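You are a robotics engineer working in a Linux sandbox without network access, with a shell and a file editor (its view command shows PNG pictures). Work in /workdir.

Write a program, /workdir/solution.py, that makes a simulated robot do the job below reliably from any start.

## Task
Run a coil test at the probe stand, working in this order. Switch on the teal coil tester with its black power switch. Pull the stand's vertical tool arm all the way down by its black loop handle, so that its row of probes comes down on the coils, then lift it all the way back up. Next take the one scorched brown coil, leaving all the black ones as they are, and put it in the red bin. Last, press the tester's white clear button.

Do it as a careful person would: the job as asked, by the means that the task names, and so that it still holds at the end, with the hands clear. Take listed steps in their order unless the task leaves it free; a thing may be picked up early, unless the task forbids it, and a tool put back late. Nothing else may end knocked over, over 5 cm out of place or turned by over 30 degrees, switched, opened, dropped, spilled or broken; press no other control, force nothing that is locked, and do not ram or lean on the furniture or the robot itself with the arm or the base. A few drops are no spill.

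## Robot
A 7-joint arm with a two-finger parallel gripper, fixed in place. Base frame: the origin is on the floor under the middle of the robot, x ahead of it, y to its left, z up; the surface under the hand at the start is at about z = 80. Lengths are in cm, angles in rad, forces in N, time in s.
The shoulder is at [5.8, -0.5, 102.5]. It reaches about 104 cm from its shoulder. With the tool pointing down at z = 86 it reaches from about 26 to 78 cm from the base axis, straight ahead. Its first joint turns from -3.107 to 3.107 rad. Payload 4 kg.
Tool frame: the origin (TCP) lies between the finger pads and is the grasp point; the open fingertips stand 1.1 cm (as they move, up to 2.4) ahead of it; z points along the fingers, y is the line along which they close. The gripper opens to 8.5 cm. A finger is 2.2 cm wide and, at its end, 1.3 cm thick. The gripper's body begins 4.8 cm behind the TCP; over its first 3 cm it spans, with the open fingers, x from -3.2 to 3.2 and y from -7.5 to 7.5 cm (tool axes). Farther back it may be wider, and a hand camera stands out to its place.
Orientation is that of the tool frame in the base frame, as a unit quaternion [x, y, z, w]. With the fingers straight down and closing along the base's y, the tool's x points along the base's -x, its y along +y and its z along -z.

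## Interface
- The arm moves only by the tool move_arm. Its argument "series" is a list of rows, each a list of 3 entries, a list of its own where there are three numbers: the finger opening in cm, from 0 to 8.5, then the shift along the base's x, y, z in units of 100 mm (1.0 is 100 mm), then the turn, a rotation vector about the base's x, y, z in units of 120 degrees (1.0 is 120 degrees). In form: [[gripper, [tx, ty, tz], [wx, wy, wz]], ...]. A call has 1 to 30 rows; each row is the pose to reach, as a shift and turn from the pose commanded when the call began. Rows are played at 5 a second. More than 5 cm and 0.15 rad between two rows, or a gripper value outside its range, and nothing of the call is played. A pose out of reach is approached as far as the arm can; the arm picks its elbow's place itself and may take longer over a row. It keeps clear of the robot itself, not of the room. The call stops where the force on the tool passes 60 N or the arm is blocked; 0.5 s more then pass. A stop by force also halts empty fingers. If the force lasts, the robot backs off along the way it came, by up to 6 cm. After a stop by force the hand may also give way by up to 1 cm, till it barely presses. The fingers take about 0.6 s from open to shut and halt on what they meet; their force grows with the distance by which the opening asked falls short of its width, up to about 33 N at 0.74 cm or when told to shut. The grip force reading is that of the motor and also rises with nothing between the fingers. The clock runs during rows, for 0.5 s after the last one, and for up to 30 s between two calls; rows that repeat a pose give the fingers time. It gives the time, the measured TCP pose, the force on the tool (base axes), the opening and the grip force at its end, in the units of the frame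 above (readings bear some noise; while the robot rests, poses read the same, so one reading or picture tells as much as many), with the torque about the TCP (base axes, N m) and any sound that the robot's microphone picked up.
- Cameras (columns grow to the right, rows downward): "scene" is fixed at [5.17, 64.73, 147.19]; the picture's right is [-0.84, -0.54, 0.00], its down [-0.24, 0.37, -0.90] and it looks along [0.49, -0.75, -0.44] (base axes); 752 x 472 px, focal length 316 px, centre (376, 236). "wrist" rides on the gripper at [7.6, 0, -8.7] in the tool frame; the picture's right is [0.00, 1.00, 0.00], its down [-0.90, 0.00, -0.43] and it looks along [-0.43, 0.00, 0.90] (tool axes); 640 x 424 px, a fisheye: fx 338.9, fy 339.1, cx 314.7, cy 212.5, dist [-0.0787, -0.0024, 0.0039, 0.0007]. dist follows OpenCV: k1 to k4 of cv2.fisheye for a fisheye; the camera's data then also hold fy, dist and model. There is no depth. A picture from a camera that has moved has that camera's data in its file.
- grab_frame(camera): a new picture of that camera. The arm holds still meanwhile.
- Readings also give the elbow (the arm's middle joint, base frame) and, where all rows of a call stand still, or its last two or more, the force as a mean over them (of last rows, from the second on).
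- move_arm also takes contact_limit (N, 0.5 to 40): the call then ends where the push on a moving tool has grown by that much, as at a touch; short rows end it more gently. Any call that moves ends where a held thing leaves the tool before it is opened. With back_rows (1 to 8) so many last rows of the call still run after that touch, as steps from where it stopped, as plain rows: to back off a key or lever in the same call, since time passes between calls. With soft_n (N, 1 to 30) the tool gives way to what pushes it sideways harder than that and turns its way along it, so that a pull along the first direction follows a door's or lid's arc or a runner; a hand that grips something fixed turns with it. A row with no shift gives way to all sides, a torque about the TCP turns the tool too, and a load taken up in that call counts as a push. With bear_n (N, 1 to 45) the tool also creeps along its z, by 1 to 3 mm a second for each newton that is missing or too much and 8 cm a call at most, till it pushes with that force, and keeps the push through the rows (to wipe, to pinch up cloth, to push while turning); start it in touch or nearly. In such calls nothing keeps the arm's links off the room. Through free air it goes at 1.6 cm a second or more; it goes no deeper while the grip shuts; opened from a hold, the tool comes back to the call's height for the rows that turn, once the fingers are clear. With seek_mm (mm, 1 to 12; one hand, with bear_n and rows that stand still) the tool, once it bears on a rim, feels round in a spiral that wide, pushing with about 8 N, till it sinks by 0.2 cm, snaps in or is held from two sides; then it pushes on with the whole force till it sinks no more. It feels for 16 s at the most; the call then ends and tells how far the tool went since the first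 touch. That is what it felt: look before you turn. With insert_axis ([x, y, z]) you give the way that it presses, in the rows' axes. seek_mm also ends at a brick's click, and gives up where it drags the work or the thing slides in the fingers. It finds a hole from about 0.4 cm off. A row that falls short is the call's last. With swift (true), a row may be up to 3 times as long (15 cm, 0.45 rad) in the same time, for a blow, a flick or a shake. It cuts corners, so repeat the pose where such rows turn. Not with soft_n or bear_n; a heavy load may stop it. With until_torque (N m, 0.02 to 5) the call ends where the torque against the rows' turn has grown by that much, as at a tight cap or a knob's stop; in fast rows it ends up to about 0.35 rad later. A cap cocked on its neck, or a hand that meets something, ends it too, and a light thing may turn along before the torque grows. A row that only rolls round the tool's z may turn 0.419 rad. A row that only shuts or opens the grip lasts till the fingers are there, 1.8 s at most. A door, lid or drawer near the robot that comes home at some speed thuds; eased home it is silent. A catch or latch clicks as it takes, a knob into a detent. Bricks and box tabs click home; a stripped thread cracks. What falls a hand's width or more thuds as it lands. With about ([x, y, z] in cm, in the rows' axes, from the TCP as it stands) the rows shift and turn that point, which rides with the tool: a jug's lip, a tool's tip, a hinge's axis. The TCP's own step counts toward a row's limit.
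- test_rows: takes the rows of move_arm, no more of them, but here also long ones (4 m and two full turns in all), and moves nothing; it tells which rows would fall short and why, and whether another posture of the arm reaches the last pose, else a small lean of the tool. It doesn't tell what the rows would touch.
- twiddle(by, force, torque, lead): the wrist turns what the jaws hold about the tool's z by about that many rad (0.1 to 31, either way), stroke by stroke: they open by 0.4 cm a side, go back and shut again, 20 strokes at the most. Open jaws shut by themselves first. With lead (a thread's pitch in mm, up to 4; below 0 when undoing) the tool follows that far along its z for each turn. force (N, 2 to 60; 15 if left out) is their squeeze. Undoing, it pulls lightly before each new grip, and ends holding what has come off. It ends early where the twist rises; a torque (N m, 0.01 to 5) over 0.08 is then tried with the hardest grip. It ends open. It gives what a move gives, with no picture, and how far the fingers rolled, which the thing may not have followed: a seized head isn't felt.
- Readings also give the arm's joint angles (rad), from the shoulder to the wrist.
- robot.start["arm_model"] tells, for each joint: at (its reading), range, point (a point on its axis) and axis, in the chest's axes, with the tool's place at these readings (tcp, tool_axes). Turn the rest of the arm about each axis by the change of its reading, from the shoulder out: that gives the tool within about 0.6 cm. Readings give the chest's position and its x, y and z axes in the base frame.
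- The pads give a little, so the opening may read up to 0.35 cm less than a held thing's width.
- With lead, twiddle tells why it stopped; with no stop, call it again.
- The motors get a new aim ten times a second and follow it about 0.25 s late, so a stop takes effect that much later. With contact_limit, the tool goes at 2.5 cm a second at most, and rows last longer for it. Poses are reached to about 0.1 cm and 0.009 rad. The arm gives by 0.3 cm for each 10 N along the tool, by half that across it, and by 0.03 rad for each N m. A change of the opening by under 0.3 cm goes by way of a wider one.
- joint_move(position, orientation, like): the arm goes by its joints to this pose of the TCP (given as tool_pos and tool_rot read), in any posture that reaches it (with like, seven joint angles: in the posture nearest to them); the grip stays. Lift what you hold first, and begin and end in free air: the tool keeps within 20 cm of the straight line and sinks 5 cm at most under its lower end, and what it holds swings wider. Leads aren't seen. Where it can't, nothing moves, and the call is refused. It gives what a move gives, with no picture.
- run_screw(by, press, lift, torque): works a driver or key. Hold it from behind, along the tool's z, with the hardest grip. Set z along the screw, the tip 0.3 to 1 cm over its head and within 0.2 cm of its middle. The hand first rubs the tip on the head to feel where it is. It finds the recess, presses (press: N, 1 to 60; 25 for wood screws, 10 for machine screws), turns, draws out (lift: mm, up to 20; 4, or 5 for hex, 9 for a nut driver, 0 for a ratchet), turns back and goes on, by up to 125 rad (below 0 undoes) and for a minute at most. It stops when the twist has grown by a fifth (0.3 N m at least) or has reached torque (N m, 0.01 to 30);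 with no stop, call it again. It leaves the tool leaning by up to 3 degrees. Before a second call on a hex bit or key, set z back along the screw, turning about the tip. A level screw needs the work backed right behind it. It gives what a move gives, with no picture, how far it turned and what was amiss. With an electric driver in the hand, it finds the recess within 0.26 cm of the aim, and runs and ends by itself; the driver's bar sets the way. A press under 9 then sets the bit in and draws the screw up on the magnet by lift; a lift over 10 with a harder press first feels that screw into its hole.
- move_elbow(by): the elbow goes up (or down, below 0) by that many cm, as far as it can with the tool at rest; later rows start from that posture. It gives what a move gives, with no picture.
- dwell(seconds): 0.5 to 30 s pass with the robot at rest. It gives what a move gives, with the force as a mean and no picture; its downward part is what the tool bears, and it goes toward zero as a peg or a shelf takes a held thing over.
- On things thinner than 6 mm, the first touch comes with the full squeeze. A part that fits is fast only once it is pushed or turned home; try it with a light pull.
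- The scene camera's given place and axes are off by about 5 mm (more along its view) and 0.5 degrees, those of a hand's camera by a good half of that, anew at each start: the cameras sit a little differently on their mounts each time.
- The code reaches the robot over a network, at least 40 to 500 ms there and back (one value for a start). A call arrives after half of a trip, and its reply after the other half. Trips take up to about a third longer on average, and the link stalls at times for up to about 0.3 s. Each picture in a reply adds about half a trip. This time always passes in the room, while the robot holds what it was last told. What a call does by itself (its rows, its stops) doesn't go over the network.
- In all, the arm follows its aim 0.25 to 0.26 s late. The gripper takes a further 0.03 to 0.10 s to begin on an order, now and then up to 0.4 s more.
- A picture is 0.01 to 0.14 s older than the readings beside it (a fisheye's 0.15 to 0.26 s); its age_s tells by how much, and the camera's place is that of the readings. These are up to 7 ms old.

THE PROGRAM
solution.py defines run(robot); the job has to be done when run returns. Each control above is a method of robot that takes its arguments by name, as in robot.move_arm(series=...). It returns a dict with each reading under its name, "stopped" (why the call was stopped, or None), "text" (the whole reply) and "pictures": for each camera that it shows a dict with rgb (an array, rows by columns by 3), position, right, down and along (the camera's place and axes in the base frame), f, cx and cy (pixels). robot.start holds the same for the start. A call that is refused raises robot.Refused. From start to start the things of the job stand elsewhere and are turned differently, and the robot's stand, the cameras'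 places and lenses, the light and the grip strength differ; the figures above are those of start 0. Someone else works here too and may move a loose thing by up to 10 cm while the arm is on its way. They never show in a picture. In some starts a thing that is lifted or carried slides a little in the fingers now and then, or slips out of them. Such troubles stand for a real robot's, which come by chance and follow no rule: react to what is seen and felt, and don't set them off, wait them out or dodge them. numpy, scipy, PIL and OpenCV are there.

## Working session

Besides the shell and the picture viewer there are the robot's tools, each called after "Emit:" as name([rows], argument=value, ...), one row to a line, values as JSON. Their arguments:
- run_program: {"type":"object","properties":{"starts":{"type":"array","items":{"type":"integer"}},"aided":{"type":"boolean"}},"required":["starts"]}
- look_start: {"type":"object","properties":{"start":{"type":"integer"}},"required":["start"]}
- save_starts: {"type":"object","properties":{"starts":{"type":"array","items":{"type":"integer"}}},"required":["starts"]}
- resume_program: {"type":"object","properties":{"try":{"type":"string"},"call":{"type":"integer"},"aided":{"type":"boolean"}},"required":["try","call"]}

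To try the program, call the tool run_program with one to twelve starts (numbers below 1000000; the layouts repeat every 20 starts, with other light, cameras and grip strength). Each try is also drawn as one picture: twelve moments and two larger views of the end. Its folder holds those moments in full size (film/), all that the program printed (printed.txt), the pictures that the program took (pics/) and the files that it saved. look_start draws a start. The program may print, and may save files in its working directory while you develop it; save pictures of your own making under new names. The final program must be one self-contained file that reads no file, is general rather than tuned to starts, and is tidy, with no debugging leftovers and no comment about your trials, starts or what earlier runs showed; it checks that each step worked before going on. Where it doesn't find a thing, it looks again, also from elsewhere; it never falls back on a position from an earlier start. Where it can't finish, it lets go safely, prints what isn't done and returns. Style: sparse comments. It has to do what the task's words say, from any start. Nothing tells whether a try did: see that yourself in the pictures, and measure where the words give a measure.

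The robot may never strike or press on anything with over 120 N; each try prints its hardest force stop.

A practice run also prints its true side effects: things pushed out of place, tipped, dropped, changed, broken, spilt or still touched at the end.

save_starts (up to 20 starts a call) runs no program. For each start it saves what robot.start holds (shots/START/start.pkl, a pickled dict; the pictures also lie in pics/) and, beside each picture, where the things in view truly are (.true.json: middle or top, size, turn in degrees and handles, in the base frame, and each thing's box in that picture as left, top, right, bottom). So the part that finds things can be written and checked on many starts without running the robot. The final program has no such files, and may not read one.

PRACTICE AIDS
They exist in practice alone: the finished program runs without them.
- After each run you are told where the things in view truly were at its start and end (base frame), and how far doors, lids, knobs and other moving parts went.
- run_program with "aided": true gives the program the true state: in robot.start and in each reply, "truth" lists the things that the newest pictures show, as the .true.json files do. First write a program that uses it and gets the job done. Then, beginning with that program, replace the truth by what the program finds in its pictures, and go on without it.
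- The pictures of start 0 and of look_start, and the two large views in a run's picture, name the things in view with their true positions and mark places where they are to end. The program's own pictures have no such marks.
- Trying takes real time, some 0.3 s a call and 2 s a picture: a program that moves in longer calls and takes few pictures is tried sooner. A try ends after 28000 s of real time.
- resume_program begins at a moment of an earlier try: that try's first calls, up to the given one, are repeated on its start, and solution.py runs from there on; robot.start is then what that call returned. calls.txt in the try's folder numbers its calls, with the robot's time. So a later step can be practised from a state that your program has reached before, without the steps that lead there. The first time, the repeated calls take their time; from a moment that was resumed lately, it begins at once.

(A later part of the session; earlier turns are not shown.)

View /workdir/v/a.png

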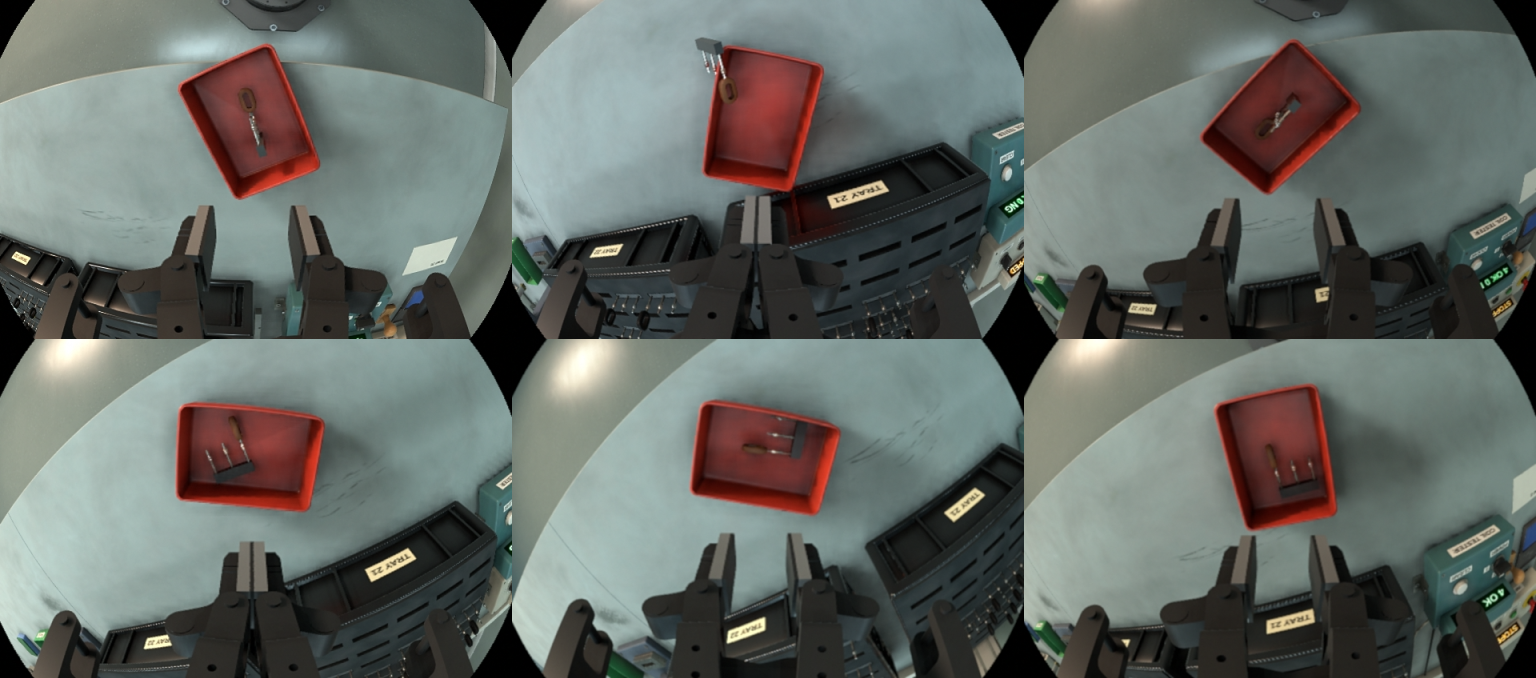

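```bash
cd /workdir && for s in 112 116 105 113; do echo == $s; sed -n '/TEST DROP/,$p' runs/007_start$s/log.txt | grep -v "reject bin\|picture\|find_bin\|find_rings\|seen_again" | sed 's/ q \[[^]]*\]//; s/\[[0-9.]*s\]//; s/(blob.*//' | awk '!(/truth/ && $0==last){print} /truth/{last=$0}' | cut -c1-130 | sed -n '/find_coil/,/bin_holds_coil True/p' | grep -v "w 2.[0-9]* $" ; done
```

```text
== 112
    find_coil ring([  3.39 -62.96  80.99] miss 0.02 dir 26 
    plan_grasp ([-0.   -0.   27.82], 2.46, [-0.   -0.    1.85], None) 
79 t137.4 4 [3.33, -62.98, 82.61] [ 0. -0. 28.] F [-0.2, 0.2, 0.0] w 0.64 
80 t139.4 7 [2.92, -62.56, 86.03] [ 0. -0. 28.] F [0.1, -0.3, 0.4] w 0.64 
81 t141.7 7 [2.42, -62.12, 101.42] [ 0. -0. 28.] F [0.3, -0.3, 0.9] w 0.0 STOP stopped in row 7: the held thing left the tool; the
82 t143.2 4 [2.39, -62.06, 105.39] [ 0. -0. 28.] F [-0.2, 0.1, -0.2] w 0.0 
83 t146.8 15 [9.34, -41.24, 101.7] [  0.   0. -66.] F [0.1, 0.1, -0.1] w 0.0 
      truth coil part [4.8, -58.8, 80.7] -29.0 84
    bin_holds_coil False 
85 t149.6 7 [7.1, -59.63, 101.63] [ -0.  -5. -73.] F [0.0, -0.8, 0.3] w 0.0 
87 t151.4 5 [-1.57, -62.18, 101.63] [ -0.  -5. -73.] F [-0.4, -0.1, 0.0] w 0.0 
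    find_coil ring([  5.59 -61.56  80.95] miss 0.03 dir -117 
    plan_grasp ([-0.   -0.   59.84], 2.51, [-0.   -0.    1.85], None) 
94 t161.6 4 [5.59, -61.51, 83.15] [-0. -0. 60.] F [-0.1, 0.5, 1.2] w 2.46 STOP stopped in row 4: the force on the tool changed by 
96 t164.1 4 [5.56, -61.48, 83.32] [ 0. -0. 60.] F [0.0, -0.3, 0.1] w 0.71 
97 t166.1 7 [5.06, -61.01, 86.64] [ 0. -0. 60.] F [0.4, 0.0, -0.5] w 0.71 
98 t168.3 7 [4.36, -60.18, 101.92] [ 0. -0. 60.] F [0.1, -0.8, 0.4] w 0.62 
99 t172.8 19 [9.23, -41.41, 101.63] [ -0.   0. -65.] F [-0.0, 0.4, -0.0] w 0.62 
      truth coil part [11.8, -42.3, 99.1] -155.0 84
    plan_release ([  0.    -0.   -55.39], [  9.   -40.7   85.96]) 
101 t174.8 4 [8.78, -40.73, 94.02] [ -0.  -0. -55.] F [-0.3, 0.0, -0.7] w 0.62 
      truth coil part [11.5, -41.2, 91.4] -145.0 85
103 t179.4 9 [8.88, -40.67, 85.89] [ -0.  -0. -55.] F [0.4, 0.1, -0.6] w 0.62 
      truth coil part [11.5, -41.1, 83.3] -145.0 85
      truth coil part [11.0, -41.4, 81.1] -140.0 84
    bin_holds_coil True 
== 116
    find_coil ring([ 30.32 -35.43  80.73] miss 0.02 dir 20 
    plan_grasp ([ 0.   -0.   15.14], 2.61, [-0.   -0.    1.85], None) 
78 t138.7 4 [30.26, -35.57, 82.58] [-0. -0. 15.] F [0.1, -0.2, -0.2] w 1.68 
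79 t141.1 7 [29.78, -35.02, 85.82] [-0. -0. 15.] F [-0.6, -0.2, -1.0] w 0.01 STOP stopped in row 7: the held thing left the tool; 
80 t142.6 4 [29.68, -35.02, 89.83] [-0. -0. 15.] F [0.5, -0.1, 0.1] w 0.01 
81 t145.9 13 [13.56, -43.31, 101.58] [ -0.  -0. -60.] F [-0.3, 0.0, 0.2] w 0.01 
      truth coil part [32.5, -34.6, 82.3] 15.0 90
    bin_holds_coil False 
83 t148.9 8 [33.0, -31.56, 101.44] [  0.   0. -35.] F [0.6, 0.2, -0.1] w 0.01 
85 t150.8 5 [27.79, -39.4, 101.61] [ -0.   0. -35.] F [-0.2, -0.3, -0.2] w 0.01 
    find_coil ring([ 30.7  -34.99  80.45] miss 0.01 dir 15 
    plan_grasp ([ 0.  -0.  15.9], 2.45, [-0.   -0.    1.85], None) 
91 t158.1 4 [30.77, -35.03, 82.37] [ 0.  0. 16.] F [-0.3, 0.6, 0.9] w 2.5 STOP stopped in row 4: the force on the tool changed by 
93 t160.6 4 [30.76, -35.01, 82.61] [ 0.  0. 16.] F [-0.0, 0.3, -0.2] w 1.65 
94 t162.7 7 [30.18, -34.63, 86.04] [ 0.  0. 16.] F [-0.1, 0.4, -0.2] w 1.65 
95 t164.8 7 [30.14, -34.62, 102.14] [ 0.  0. 16.] F [0.2, 0.0, 0.1] w 1.65 
96 t168.1 13 [13.63, -43.65, 101.58] [  0.   0. -60.] F [-0.4, 0.0, -0.2] w 1.65 
      truth coil part [14.5, -45.2, 101.2] -2.0 90
    plan_release ([ 0.   -0.   80.04], [ 13.2  -42.8   85.88]) 
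98 t173.5 20 [13.16, -42.81, 93.95] [-0. -0. 80.] F [-0.3, 0.2, -0.9] w 1.65 
99 t174.4 1 [13.18, -42.82, 93.95] [-0. -0. 80.] F [0.0, -0.2, -0.2] w 1.65 
      truth coil part [13.5, -41.0, 93.6] 162.0 90
101 t179.1 9 [13.25, -42.86, 85.93] [-0. -0. 80.] F [-0.3, -0.3, -0.3] w 1.65 
      truth coil part [13.6, -41.0, 85.6] 162.0 90
103 t181.4 4 [13.25, -42.85, 85.92] [-0. -0. 80.] F [-0.1, 0.0, -0.3] w 3.65 
104 t182.9 4 [13.19, -42.83, 93.97] [-0. -0. 80.] F [0.3, 0.0, -0.6] w 3.65 
105 t187.6 20 [13.24, -43.66, 101.62] [ -0.  -0. -60.] F [-0.3, 0.1, 0.1] w 3.65 
106 t188.5 1 [13.22, -43.67, 101.61] [ -0.  -0. -60.] F [0.4, -0.2, 0.1] w 3.65 
      truth coil part [13.0, -43.6, 82.7] 80.0 90
    bin_holds_coil True 
== 105
    find_coil ring([ 59.54 -31.24  92.8 ] miss 0.05 dir -6 
    plan_grasp ([19.71 -3.41 -9.82], 2.57, [ 0.21 -0.04  2.08], None) 
77 t163.9 4 [59.51, -31.25, 95.06] [ 20.  -3. -10.] F [-0.0, -0.3, -0.1] w 0.65 
78 t166.2 7 [58.86, -31.2, 98.43] [ 20.  -3. -10.] F [0.7, 0.3, -0.7] w 0.64 
79 t168.4 6 [45.77, -31.2, 101.99] [ 20.  -3. -10.] F [-0.1, 0.6, -0.4] w 0.66 
80 t171.0 8 [37.76, -44.59, 101.61] [ -0.   0. -34.] F [-0.4, -0.4, 0.3] w 0.63 
      truth coil part [39.8, -43.6, 98.6] -124.0 62
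    plan_release ([ 0.   -0.   45.47], [ 37.1  -44.2   85.85]) 
82 t175.6 13 [37.07, -44.02, 94.0] [-0.  0. 45.] F [-0.2, -0.2, -0.2] w 0.63 
      truth coil part [36.5, -41.9, 90.9] -45.0 62
84 t181.0 9 [37.15, -44.09, 85.93] [-0.  0. 45.] F [-0.2, -0.7, -0.5] w 0.63 
      truth coil part [36.5, -41.9, 82.9] -45.0 62
      truth coil part [36.2, -42.2, 81.1] -44.0 84
    bin_holds_coil True 
== 113
    find_coil ring([ 32.32 -69.69  92.97] miss 0.04 dir -46 
    plan_grasp ([ 16.44 -18.84 -48.9 ], 2.51, [-0.01  0.01  2.09], None) 
78 t137.3 4 [32.18, -69.5, 95.05] [ 16. -19. -49.] F [0.0, -0.0, -0.1] w 0.63 
79 t139.3 7 [31.74, -69.06, 98.37] [ 16. -19. -49.] F [0.5, 0.5, 0.3] w 0.63 
80 t141.4 7 [20.64, -57.74, 102.16] [ 16. -19. -49.] F [0.4, -0.6, -0.5] w 0.63 
81 t143.5 7 [30.09, -46.22, 101.73] [  0.  -0. -42.] F [0.2, 0.0, -0.0] w 0.63 
      truth coil part [32.1, -45.4, 98.7] -132.0 59
    plan_release ([ 0.   -0.   18.06], [ 29.8  -45.8   86.08]) 
83 t147.1 11 [29.82, -45.74, 94.08] [ 0.  0. 18.] F [0.2, -0.0, -0.2] w 0.63 
      truth coil part [30.1, -43.6, 91.1] -72.0 59
85 t152.1 9 [29.81, -45.71, 86.09] [ 0.  0. 18.] F [-0.9, 0.0, 0.2] w 0.63 
      truth coil part [30.1, -43.5, 83.1] -72.0 59
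      truth coil part [29.5, -43.8, 81.1] -72.0 84
    bin_holds_coil True 
```

```bash
cd /workdir && wc dev/main.py && sed -n 1,400p dev/main.py
```

```text
  921  5131 43133 dev/main.py
"""Coil test: tester on, probe arm down and up, scorched coil into the red bin, clear button.

Lengths are in cm and angles in degrees. Frames of things have x pointing away from
the operator, y to the left and z up.
"""
from contextlib import suppress
from itertools import chain, product

import cv2
import numpy as np
from scipy.optimize import least_squares, minimize
from scipy.spatial.transform import Rotation as Rot

BENCH_Z = 80.0
UP = np.array([0.0, 0.0, 1.0])
DOWNWARD = np.diag([-1.0, 1.0, -1.0])
TIP = 2.4  # shut fingertips ahead of the TCP

# The tester, measured from the point of its top panel midway between the two controls.
PANEL_HEIGHT = 6.5
KNOB = np.array([0.0, 4.5, 3.3])
BUTTON = np.array([0.0, -4.5, 1.1])
DISPLAY = np.array([5.3, 0.0, 2.9])
LABELS = np.array([(-3.0, 4.5, 1.2, 5.0), (-2.6, -4.5, 1.2, 4.4), (0.0, 1.7, 1.15, 1.4), (2.8, 4.5, 1.15, 1.4)])

# The probe stand: where to begin looking for it beside the tester, and its handle.
STAND_FROM_TESTER = np.array([0.0, -30.0, -PANEL_HEIGHT])
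HANDLE_HEIGHT = 36.0
HANDLE_RADIUS, HANDLE_HALF_WIDTH, HANDLE_BEND = 0.8, 5.5, 1.3
STROKE = 11.4

# Trays and stand, measured from the bench under the handle; boxes are pairs of corners.
TRAY_FRONT, TRAY_HEIGHT = -5.0, 12.2
STAND_BOXES = [((TRAY_FRONT, -52, 0), (25, 15.5, TRAY_HEIGHT)), ((7.5, -52, 0), (25, 14, 17.6)),
               ((-0.8, -6.3, 35.2), (10, 6.3, 36.8)), ((5.5, -16, 26.5), (25, 16, 90))]
TESTER_BOXES = [((-7, -9, -7), (10, 9, 3.3)), ((5, -9, 0), (10, 9, 5.5))]
BIN_RIM, BIN_FOOT, BIN_HEIGHT = (7.0, 5.0), (6.6, 4.6), 5.0
BIN_BOXES = [((x, -5, 0), (x, 5, 5)) for x in (-7, 7)] + [((-7, y, 0), (7, y, 5)) for y in (-5, 5)]

# The hand as spheres in the tool frame: x, y, z, radius.
HAND = np.array([(0, side * y, z, r) for y, z, r in ((1.8, 0.9, 0.9), (2.8, -2, 1.5), (4.6, -6.5, 2.2)) for side in (1, -1)]
                + [(7.8, 0, -10, 2.8), (0, 0, -8, 3.8), (0, 0, -13, 4.4), (0, 0, -19, 5), (0, 0, -25, 5), (0, 0, -31, 6.5)])


class NotDone(Exception):
    """A step could not be finished."""


class Slipped(Exception):
    """What the fingers held has left them."""


# ---------------------------------------------------------------- geometry

def unit(v):
    return v / (np.linalg.norm(v, axis=-1, keepdims=True) + 1e-12)


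def wrap(angle):
    return (angle + 180) % 360 - 180


def bearing(v):
    return float(np.degrees(np.arctan2(v[1], v[0])))


def heading(angle):
    return np.array([np.cos(np.radians(angle)), np.sin(np.radians(angle)), 0.0])


def rot_z(angle):
    return Rot.from_euler("z", angle, degrees=True).as_matrix()


def grid(half_x, half_y, step):
    xs, ys = (step * np.arange(-round(h / step), round(h / step) + 1) for h in (half_x, half_y))
    return np.stack(np.meshgrid(xs, ys, [0.0], indexing="ij"), -1)[:, :, 0]


def attitude(lean, towards, spin):
    """Tool attitude: spun about the vertical from fingers-down, then leant towards a bearing."""
    return np.append(lean * heading(towards)[:2], spin)


def tool_axes(att):
    return Rot.from_rotvec([att[1], -att[0], 0], degrees=True).as_matrix() @ rot_z(att[2]) @ DOWNWARD


def attitude_of(axes, near_spin):
    att = attitude(np.degrees(np.arccos(np.clip(-axes[2, 2], -1, 1))), bearing(axes[:, 2]), 0.0)
    x = tool_axes(att).T @ axes[:, 0]
    att[2] = near_spin + wrap(-bearing(x) - near_spin)
    return att


class Frame:
    def __init__(self, origin, yaw):
        self.origin, self.yaw, self.axes = np.array(origin, float), float(yaw), rot_z(yaw)

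    def out(self, local):
        return self.origin + np.asarray(local, float) @ self.axes.T

    def into(self, point):
        return (np.asarray(point, float) - self.origin) @ self.axes


class View:
    """A picture with its camera; mount is a shift and turn of the camera in its own axes."""

    def __init__(self, picture, mount=np.zeros(6)):
        self.rgb = np.asarray(picture["rgb"])[..., :3].astype(np.float32)
        self.focal = np.array([picture["f"], picture.get("fy", picture["f"])], float)
        self.centre = np.array([picture["cx"], picture["cy"]], float)
        self.dist = picture["dist"] if picture.get("model") == "fisheye" else None
        self.given_position = np.array(picture["position"], float)
        self.given_axes = np.array([picture[k] for k in ("right", "down", "along")], float)
        self.set_mount(mount)

    def set_mount(self, mount):
        self.position = self.given_position + mount[:3] @ self.given_axes
        self.axes = Rot.from_rotvec(mount[3:], degrees=True).as_matrix() @ self.given_axes

    def bend(self, angle):
        return 1 + sum(k * angle ** (2 * i + 2) for i, k in enumerate(self.dist))

    def project(self, points):
        q = (np.asarray(points, float) - self.position) @ self.axes.T
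        r = np.hypot(q[..., 0], q[..., 1]) + 1e-9
        angle = np.minimum(np.arctan2(r, q[..., 2]), 1.5)
        reach = np.tan(angle) if self.dist is None else angle * self.bend(angle)
        return self.centre + self.focal * q[..., :2] * (reach / r)[..., None]

    def rays(self, pixels):
        xy = (np.asarray(pixels, float) - self.centre) / self.focal
        r = np.linalg.norm(xy, axis=-1) + 1e-9
        angle = np.arctan(r)
        if self.dist is not None:
            for _ in range(12):
                angle = r / self.bend(angle)
        return np.concatenate([xy * (np.sin(angle) / r)[..., None], np.cos(angle)[..., None]], -1) @ self.axes

    def on_level(self, pixels, z):
        d = self.rays(pixels)
        return self.position + d * ((z - self.position[2]) / np.minimum(d[..., 2], -1e-3))[..., None]

    def sample(self, points, image=None):
        """The picture (or a map made from it) at a two-dimensional array of points."""
        uv = self.project(points).astype(np.float32)
        return cv2.remap(self.rgb if image is None else image, uv[..., 0], uv[..., 1], cv2.INTER_LINEAR)

    def shade(self, blur=0.7):
        return cv2.GaussianBlur(np.log(self.rgb.mean(-1) + 10), (0, 0), blur)

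    def hues(self):
        """Log ratios of red to green and of green to blue, and red itself."""
        red, green, blue = np.moveaxis(cv2.GaussianBlur(self.rgb, (0, 0), 0.8) + 3, -1, 0)
        return np.log(red / green), np.log(green / blue), red


# ---------------------------------------------------------------- seeing the tester

def panel_pattern(points):
    x, y = points[..., 0], points[..., 1]
    shade = np.zeros(x.shape, np.float32)
    for cx, cy, sx, sy in LABELS:
        shade[(abs(x - cx) < sx / 2) & (abs(y - cy) < sy / 2)] = 0.7
    shade[np.hypot(x - BUTTON[0], y - BUTTON[1]) < 1.4] = 1.0
    shade[np.hypot(x - KNOB[0], y - KNOB[1]) < 1.6] = -0.8
    return shade


def match_panel(view, places, yaws, span, step):
    """Best correlation with the tester's top panel within span of the places: (score, frame)."""
    planes = np.concatenate([grid(9 + span, 9 + span, step) + p for p in places])
    shade = cv2.GaussianBlur(view.sample(planes, view.shade()), (0, 0), 0.7) - 4
    patch = grid(9, 9, step)
    half = len(patch) // 2
    best = (0.0, None)
    for yaw in yaws:
        local = patch @ rot_z(yaw)
        inside = ((abs(local[..., 0]) < 4.4) & (abs(local[..., 1]) < 8.0)).astype(np.float32)
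        pattern = cv2.GaussianBlur(panel_pattern(local), (0, 0), 1.0)
        pattern = (pattern - pattern[inside > 0].mean()) * inside
        fit, total, squares = (cv2.matchTemplate(a, b, cv2.TM_CCORR)
                               for a, b in ((shade, pattern), (shade, inside), (shade ** 2, inside)))
        spread = np.maximum(squares - total ** 2 / inside.sum(), 0.005 * inside.sum())
        score = fit / np.sqrt(spread) / np.linalg.norm(pattern)
        i, j = np.unravel_index(score.argmax(), score.shape)
        if score[i, j] > best[0]:
            best = (float(score[i, j]), Frame(planes[i + half, j + half], yaw))
    return best


def find_tester(view):
    plane = grid(115, 115, 1.0) + (BENCH_Z + PANEL_HEIGHT) * UP
    red, green, blue = np.moveaxis(view.sample(plane) + 4, -1, 0)
    teal = np.clip(np.log(np.minimum(green, blue) / red), 0, 0.6) * (blue < 1.35 * green) * (green > 25)
    share = cv2.blur(teal, (11, 11))
    places = []
    for _ in range(5):
        i, j = np.unravel_index(share.argmax(), share.shape)
        places.append(plane[i, j])
        cv2.circle(share, (int(j), int(i)), 14, 0, -1)
    return match_panel(view, places, range(-180, 180, 5), 14, 0.4)


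def read_labels(view, frame):
    """Pixels of the middles of those labels that are wholly in sight, by label number."""
    plane = grid(6.5, 10, 0.05)
    red = cv2.GaussianBlur(view.sample(frame.out(plane))[..., 0], (0, 0), 1.0)
    found = {}
    for n, (cx, cy, sx, sy) in enumerate(LABELS):
        edge = np.maximum(abs(plane[..., 0] - cx) - sx / 2, abs(plane[..., 1] - cy) - sy / 2)
        paper, paint = np.percentile(red[edge < 0], 80), np.median(red[(edge > 0.2) & (edge < 0.5)])
        count, ids = cv2.connectedComponents(((red > 0.6 * paint + 0.4 * paper) & (edge < 0.7)).astype(np.uint8))
        own = [k for k in range(1, count) if (edge[ids == k] < 0.1).mean() > 0.5]
        spots = plane[np.isin(ids, own)][:, :2].astype(np.float32)
        if paper < 1.3 * paint or len(spots) < 50:
            continue
        m = cv2.moments(cv2.convexHull(spots))
        if abs(np.ptp(spots, axis=0) - (sx, sy)).max() < 0.35 and m["m00"] > 0.8 * sx * sy:
            found[n] = view.project(frame.out([m["m10"] / m["m00"], m["m01"] / m["m00"], 0]))
    return found


def fit_tester(sightings, frame):
    """Tester frame and hand camera mount from labels in several views, and the misfit in pixels."""
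    def misfit(x):
        guess = Frame(frame.origin + x[6:9], frame.yaw + x[9])
        errors = []
        for view, labels in sightings:
            view.set_mount(x[:6])
            errors += [view.project(guess.out([*LABELS[n, :2], 0])) - pixel for n, pixel in labels.items()]
        return np.concatenate([np.ravel(errors) / 0.3, x[:3] / 0.25, x[3:6] / 0.4, x[6:] / 10])

    fit = least_squares(misfit, np.zeros(10), loss="soft_l1")
    error = 0.3 * np.median(abs(misfit(fit.x)[:-10]))
    return Frame(frame.origin + fit.x[6:9], frame.yaw + fit.x[9]), fit.x[:6], error


def knob_turn(view, tester):
    """How far the power switch's white pointer stands clockwise from off, or None."""
    turns = np.arange(-20, 112, 2.0)
    along = np.array([heading(-t) for t in turns])[:, None]
    line = KNOB + along * np.linspace(0.7, 1.4, 8)[:, None]
    side = 0.33 * np.cross(UP, along)
    shade = view.shade()
    mark, left, right = (view.sample(tester.out(line + s * side), shade).mean(1) for s in (0, 1, -1))
    contrast = mark - np.maximum(left, right)
    return float(turns[contrast.argmax()]) if contrast.max() > 0.2 else None


def display_face(view, tester):
    face = grid(1.5, 6.3, 0.1)[..., ::-1] + DISPLAY
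    return view.sample(tester.out(face))


def display_lit(view, tester):
    green = display_face(view, tester)[..., 1]
    return np.percentile(green, 92) > 110 and np.percentile(green, 25) < 70


# ---------------------------------------------------------------- seeing the handle

def handle_outline(view, frame):
    """The loop handle's outline in a view: points in the tube's middle and the ways out from them."""
    straight = HANDLE_HALF_WIDTH - HANDLE_BEND
    half = [(0, y, 0) for y in np.arange(0.2, straight, 0.4)]
    half += [(HANDLE_BEND * (1 - np.cos(a)), straight + HANDLE_BEND * np.sin(a), 0) for a in np.linspace(0, np.pi / 2, 6)]
    half += [(x, HANDLE_HALF_WIDTH, 0) for x in np.arange(HANDLE_BEND + 0.4, 6.5, 0.4)]
    local = np.vstack([half, np.array(half) * [1, -1, 1]])
    offsets = frame.out(local) - view.position
    sight = unit(offsets)
    first = unit(np.cross(sight, UP))
    turns = np.linspace(0, 2 * np.pi, 24, endpoint=False)[:, None, None]
    outward = np.cos(turns) * first + np.sin(turns) * np.cross(sight, first)
    rim = unit(offsets + HANDLE_RADIUS * outward)
    gaps = np.linalg.norm(np.cross(rim[:, :, None], offsets), axis=-1).min(-1)
    turn, point = np.nonzero((gaps > 0.985 * HANDLE_RADIUS) & (local[:, 0] < 4.5))
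    keep = np.argsort(point, kind="stable")[np.linspace(0, len(point) - 1, 70).astype(int)]
    return local[point[keep]], outward[turn[keep], point[keep]]


def not_black(view, blur):
    """A map that is low on black things, and high on light and on teal ones."""
    red, green, _ = np.moveaxis(cv2.GaussianBlur(view.rgb, (0, 0), blur) + 10, -1, 0)
    return np.log(np.maximum(red, green)) + 2 * np.clip(np.log(green / red) - 0.12, 0, 0.3)


def find_handle(views, guess, span):
    """The handle's frame within span (x, y, z) of a guess, and its worst contrast in the views."""
    def contrast(origins, yaw):
        scores = []
        for view, image, (points, outward) in zip(views, images, outlines):
            line = origins[:, None] + points @ rot_z(yaw).T
            inside, outside = (view.sample(line + (HANDLE_RADIUS + d) * outward, image) for d in (-margin, margin))
            scores.append(np.tanh((outside - inside) / 0.5).mean(1))
        return np.array(scores)

    offsets = np.stack(np.meshgrid(*(np.arange(-s, s + 0.1, 0.5) for s in span)), -1).reshape(-1, 3)
    origins = guess.out(offsets)
    margin, images, outlines = 0.45, [not_black(v, 1.5) for v in views], [handle_outline(v, guess) for v in views]
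    scores = np.concatenate([contrast(origins[k:k + 8000], guess.yaw).sum(0) for k in range(0, len(origins), 8000)])
    x = np.append(origins[scores.argmax()], guess.yaw)
    for margin, blur in ((0.35, 2.0), (0.2, 1.2)):
        images, outlines = [not_black(v, blur) for v in views], [handle_outline(v, Frame(x[:3], x[3])) for v in views]
        simplex = x + np.vstack([np.zeros(4), np.diag([0.4, 0.3, 0.3, 1.5])])
        x = minimize(lambda p: 0.01 * (p[3] - guess.yaw) ** 2 - contrast(p[None, :3], p[3]).sum(), x,
                     method="Nelder-Mead", options={"initial_simplex": simplex, "xatol": 0.01, "fatol": 1e-4}).x
    return Frame(x[:3], x[3]), float(contrast(x[None, :3], x[3]).min())


# ---------------------------------------------------------------- seeing the coil and the bin

class Blob:
    """A brown patch: the ray through its middle, its size as angles and the way it would lie."""

    def __init__(self, view, pixels):
        self.view = view
        hull = cv2.convexHull(pixels.astype(np.float32))
        m = cv2.moments(hull)
        self.pixel = np.array([m["m10"], m["m01"]]) / m["m00"]
        self.ray = view.rays(self.pixel)
        rays = view.rays(pixels)
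        directions = np.linalg.svd(rays - rays.mean(0), full_matrices=False)[2]
        self.level_direction = unit(np.cross(np.cross(self.ray, directions[0]), UP))
        self.length, self.width = np.ptp(rays @ directions[:2].T, axis=0) + 1 / view.focal[0]

    def fits(self, point):
        """Whether the coil's ring would look like this at that point."""
        distance = (point - self.view.position) @ self.ray
        return 1.2 < self.length * distance < 3.9 and 0.35 < self.width * distance < 2.4


def brown_blobs(view):
    warm, yellow, red = view.hues()
    mask = (warm > 0.22) & (warm < 0.95) & (yellow > 0.18) & (yellow > 0.5 * warm) & (red > 25)
    mask = cv2.morphologyEx(mask.astype(np.uint8), cv2.MORPH_OPEN, np.ones((3, 3), np.uint8))
    count, ids, stats, _ = cv2.connectedComponentsWithStats(mask)
    return [Blob(view, np.argwhere(ids == k)[:, ::-1]) for k in range(1, count)
            if 15 <= stats[k, cv2.CC_STAT_AREA] <= 4000 and np.median(warm[ids == k]) > 0.3]


class Ring:
    """The scorched coil's winding, where the rays of its blobs in several views cross."""

    def __init__(self, blobs):
        self.blobs = blobs
        normals = [np.eye(3) - np.outer(b.ray, b.ray) for b in blobs]
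        weights = np.ones(len(blobs))
        for _ in range(2):
            self.point = np.linalg.solve(sum(w * n for w, n in zip(weights, normals)) + 1e-9 * np.eye(3),
                                         sum(w * n @ b.view.position for w, n, b in zip(weights, normals, blobs)))
            offsets = [self.point - b.view.position for b in blobs]
            weights = [400 / (offset @ offset + 1) for offset in offsets]
        self.miss = max(np.linalg.norm(n @ offset) for n, offset in zip(normals, offsets))
        self.direction = np.linalg.svd([b.level_direction for b in blobs])[2][0]

    def seen_again(self, view):
        """The ring with one more view taken in, or None if it isn't there."""
        rings = [Ring(self.blobs + [b]) for b in brown_blobs(view) if b.fits(self.point)]
        return min((r for r in rings if r.miss < 0.7 and np.linalg.norm(r.point - self.point) < 2),
                   key=lambda r: r.miss, default=None)


def find_rings(first, second):
    """Places where two views agree on a brown ring."""
    others = brown_blobs(second)
    rings = [Ring([a, b]) for a in brown_blobs(first) for b in others]
    return [r for r in rings if r.miss < 0.4 and all(b.fits(r.point) for b in r.blobs)]


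def bin_pattern(view, frame, step):
    """The bin's silhouette on the level of its rim, with a negative band around it."""
    rays = frame.out([(sx * x, sy * y, z) for (x, y), z in ((BIN_RIM, BIN_HEIGHT), (BIN_FOOT, 0.0))
                      for sx, sy in product((1, -1), repeat=2)]) - view.position
    corners = view.position + rays * rays[0, 2] / rays[:, 2:] - frame.origin
    half = round(22 / step)
    hull = cv2.convexHull(np.round(16 * (corners[:, 1::-1] / step + half)).astype(np.int32))
    inside = cv2.fillConvexPoly(np.zeros((2 * half + 1,) * 2, np.float32), hull, 1.0, shift=4)
    band = cv2.dilate(inside, cv2.getStructuringElement(cv2.MORPH_ELLIPSE, (2 * round(1.5 / step) + 1,) * 2))
    return (2 * inside - band) / inside.sum()


def find_bin(view, bench_z, near=None):
    """Best match of the bin's silhouette with what is red, anywhere or near a place: (score, frame)."""
    def match(place, yaws, span, step):
        plane = grid(22 + span, 22 + span, step) + place
        seen, half = view.sample(plane + BIN_HEIGHT * UP, redness), round(22 / step)
        scores = np.array([cv2.matchTemplate(seen, bin_pattern(view, Frame(place, yaw), step), cv2.TM_CCORR)
                           for yaw in yaws])
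        n, i, j = np.unravel_index(scores.argmax(), scores.shape)
        return float(scores.max()), Frame(plane[i + half, j + half], yaws[n])

    warm, yellow, red = view.hues()
    redness = np.where((warm > 0.35) & (yellow < 0.55 * warm) & (red > 30), 1, -0.3 * (red > 12)).astype(np.float32)
    plane = grid(105, 105, 1.0) + bench_z * UP if near is None else grid(14, 14, 1.0) + near
    share = cv2.blur(np.maximum(view.sample(plane + BIN_HEIGHT * UP, redness), 0), (11, 11))
    found = [(0.0, None)]
    while share.max() > 0.2 and len(found) < 7:
```

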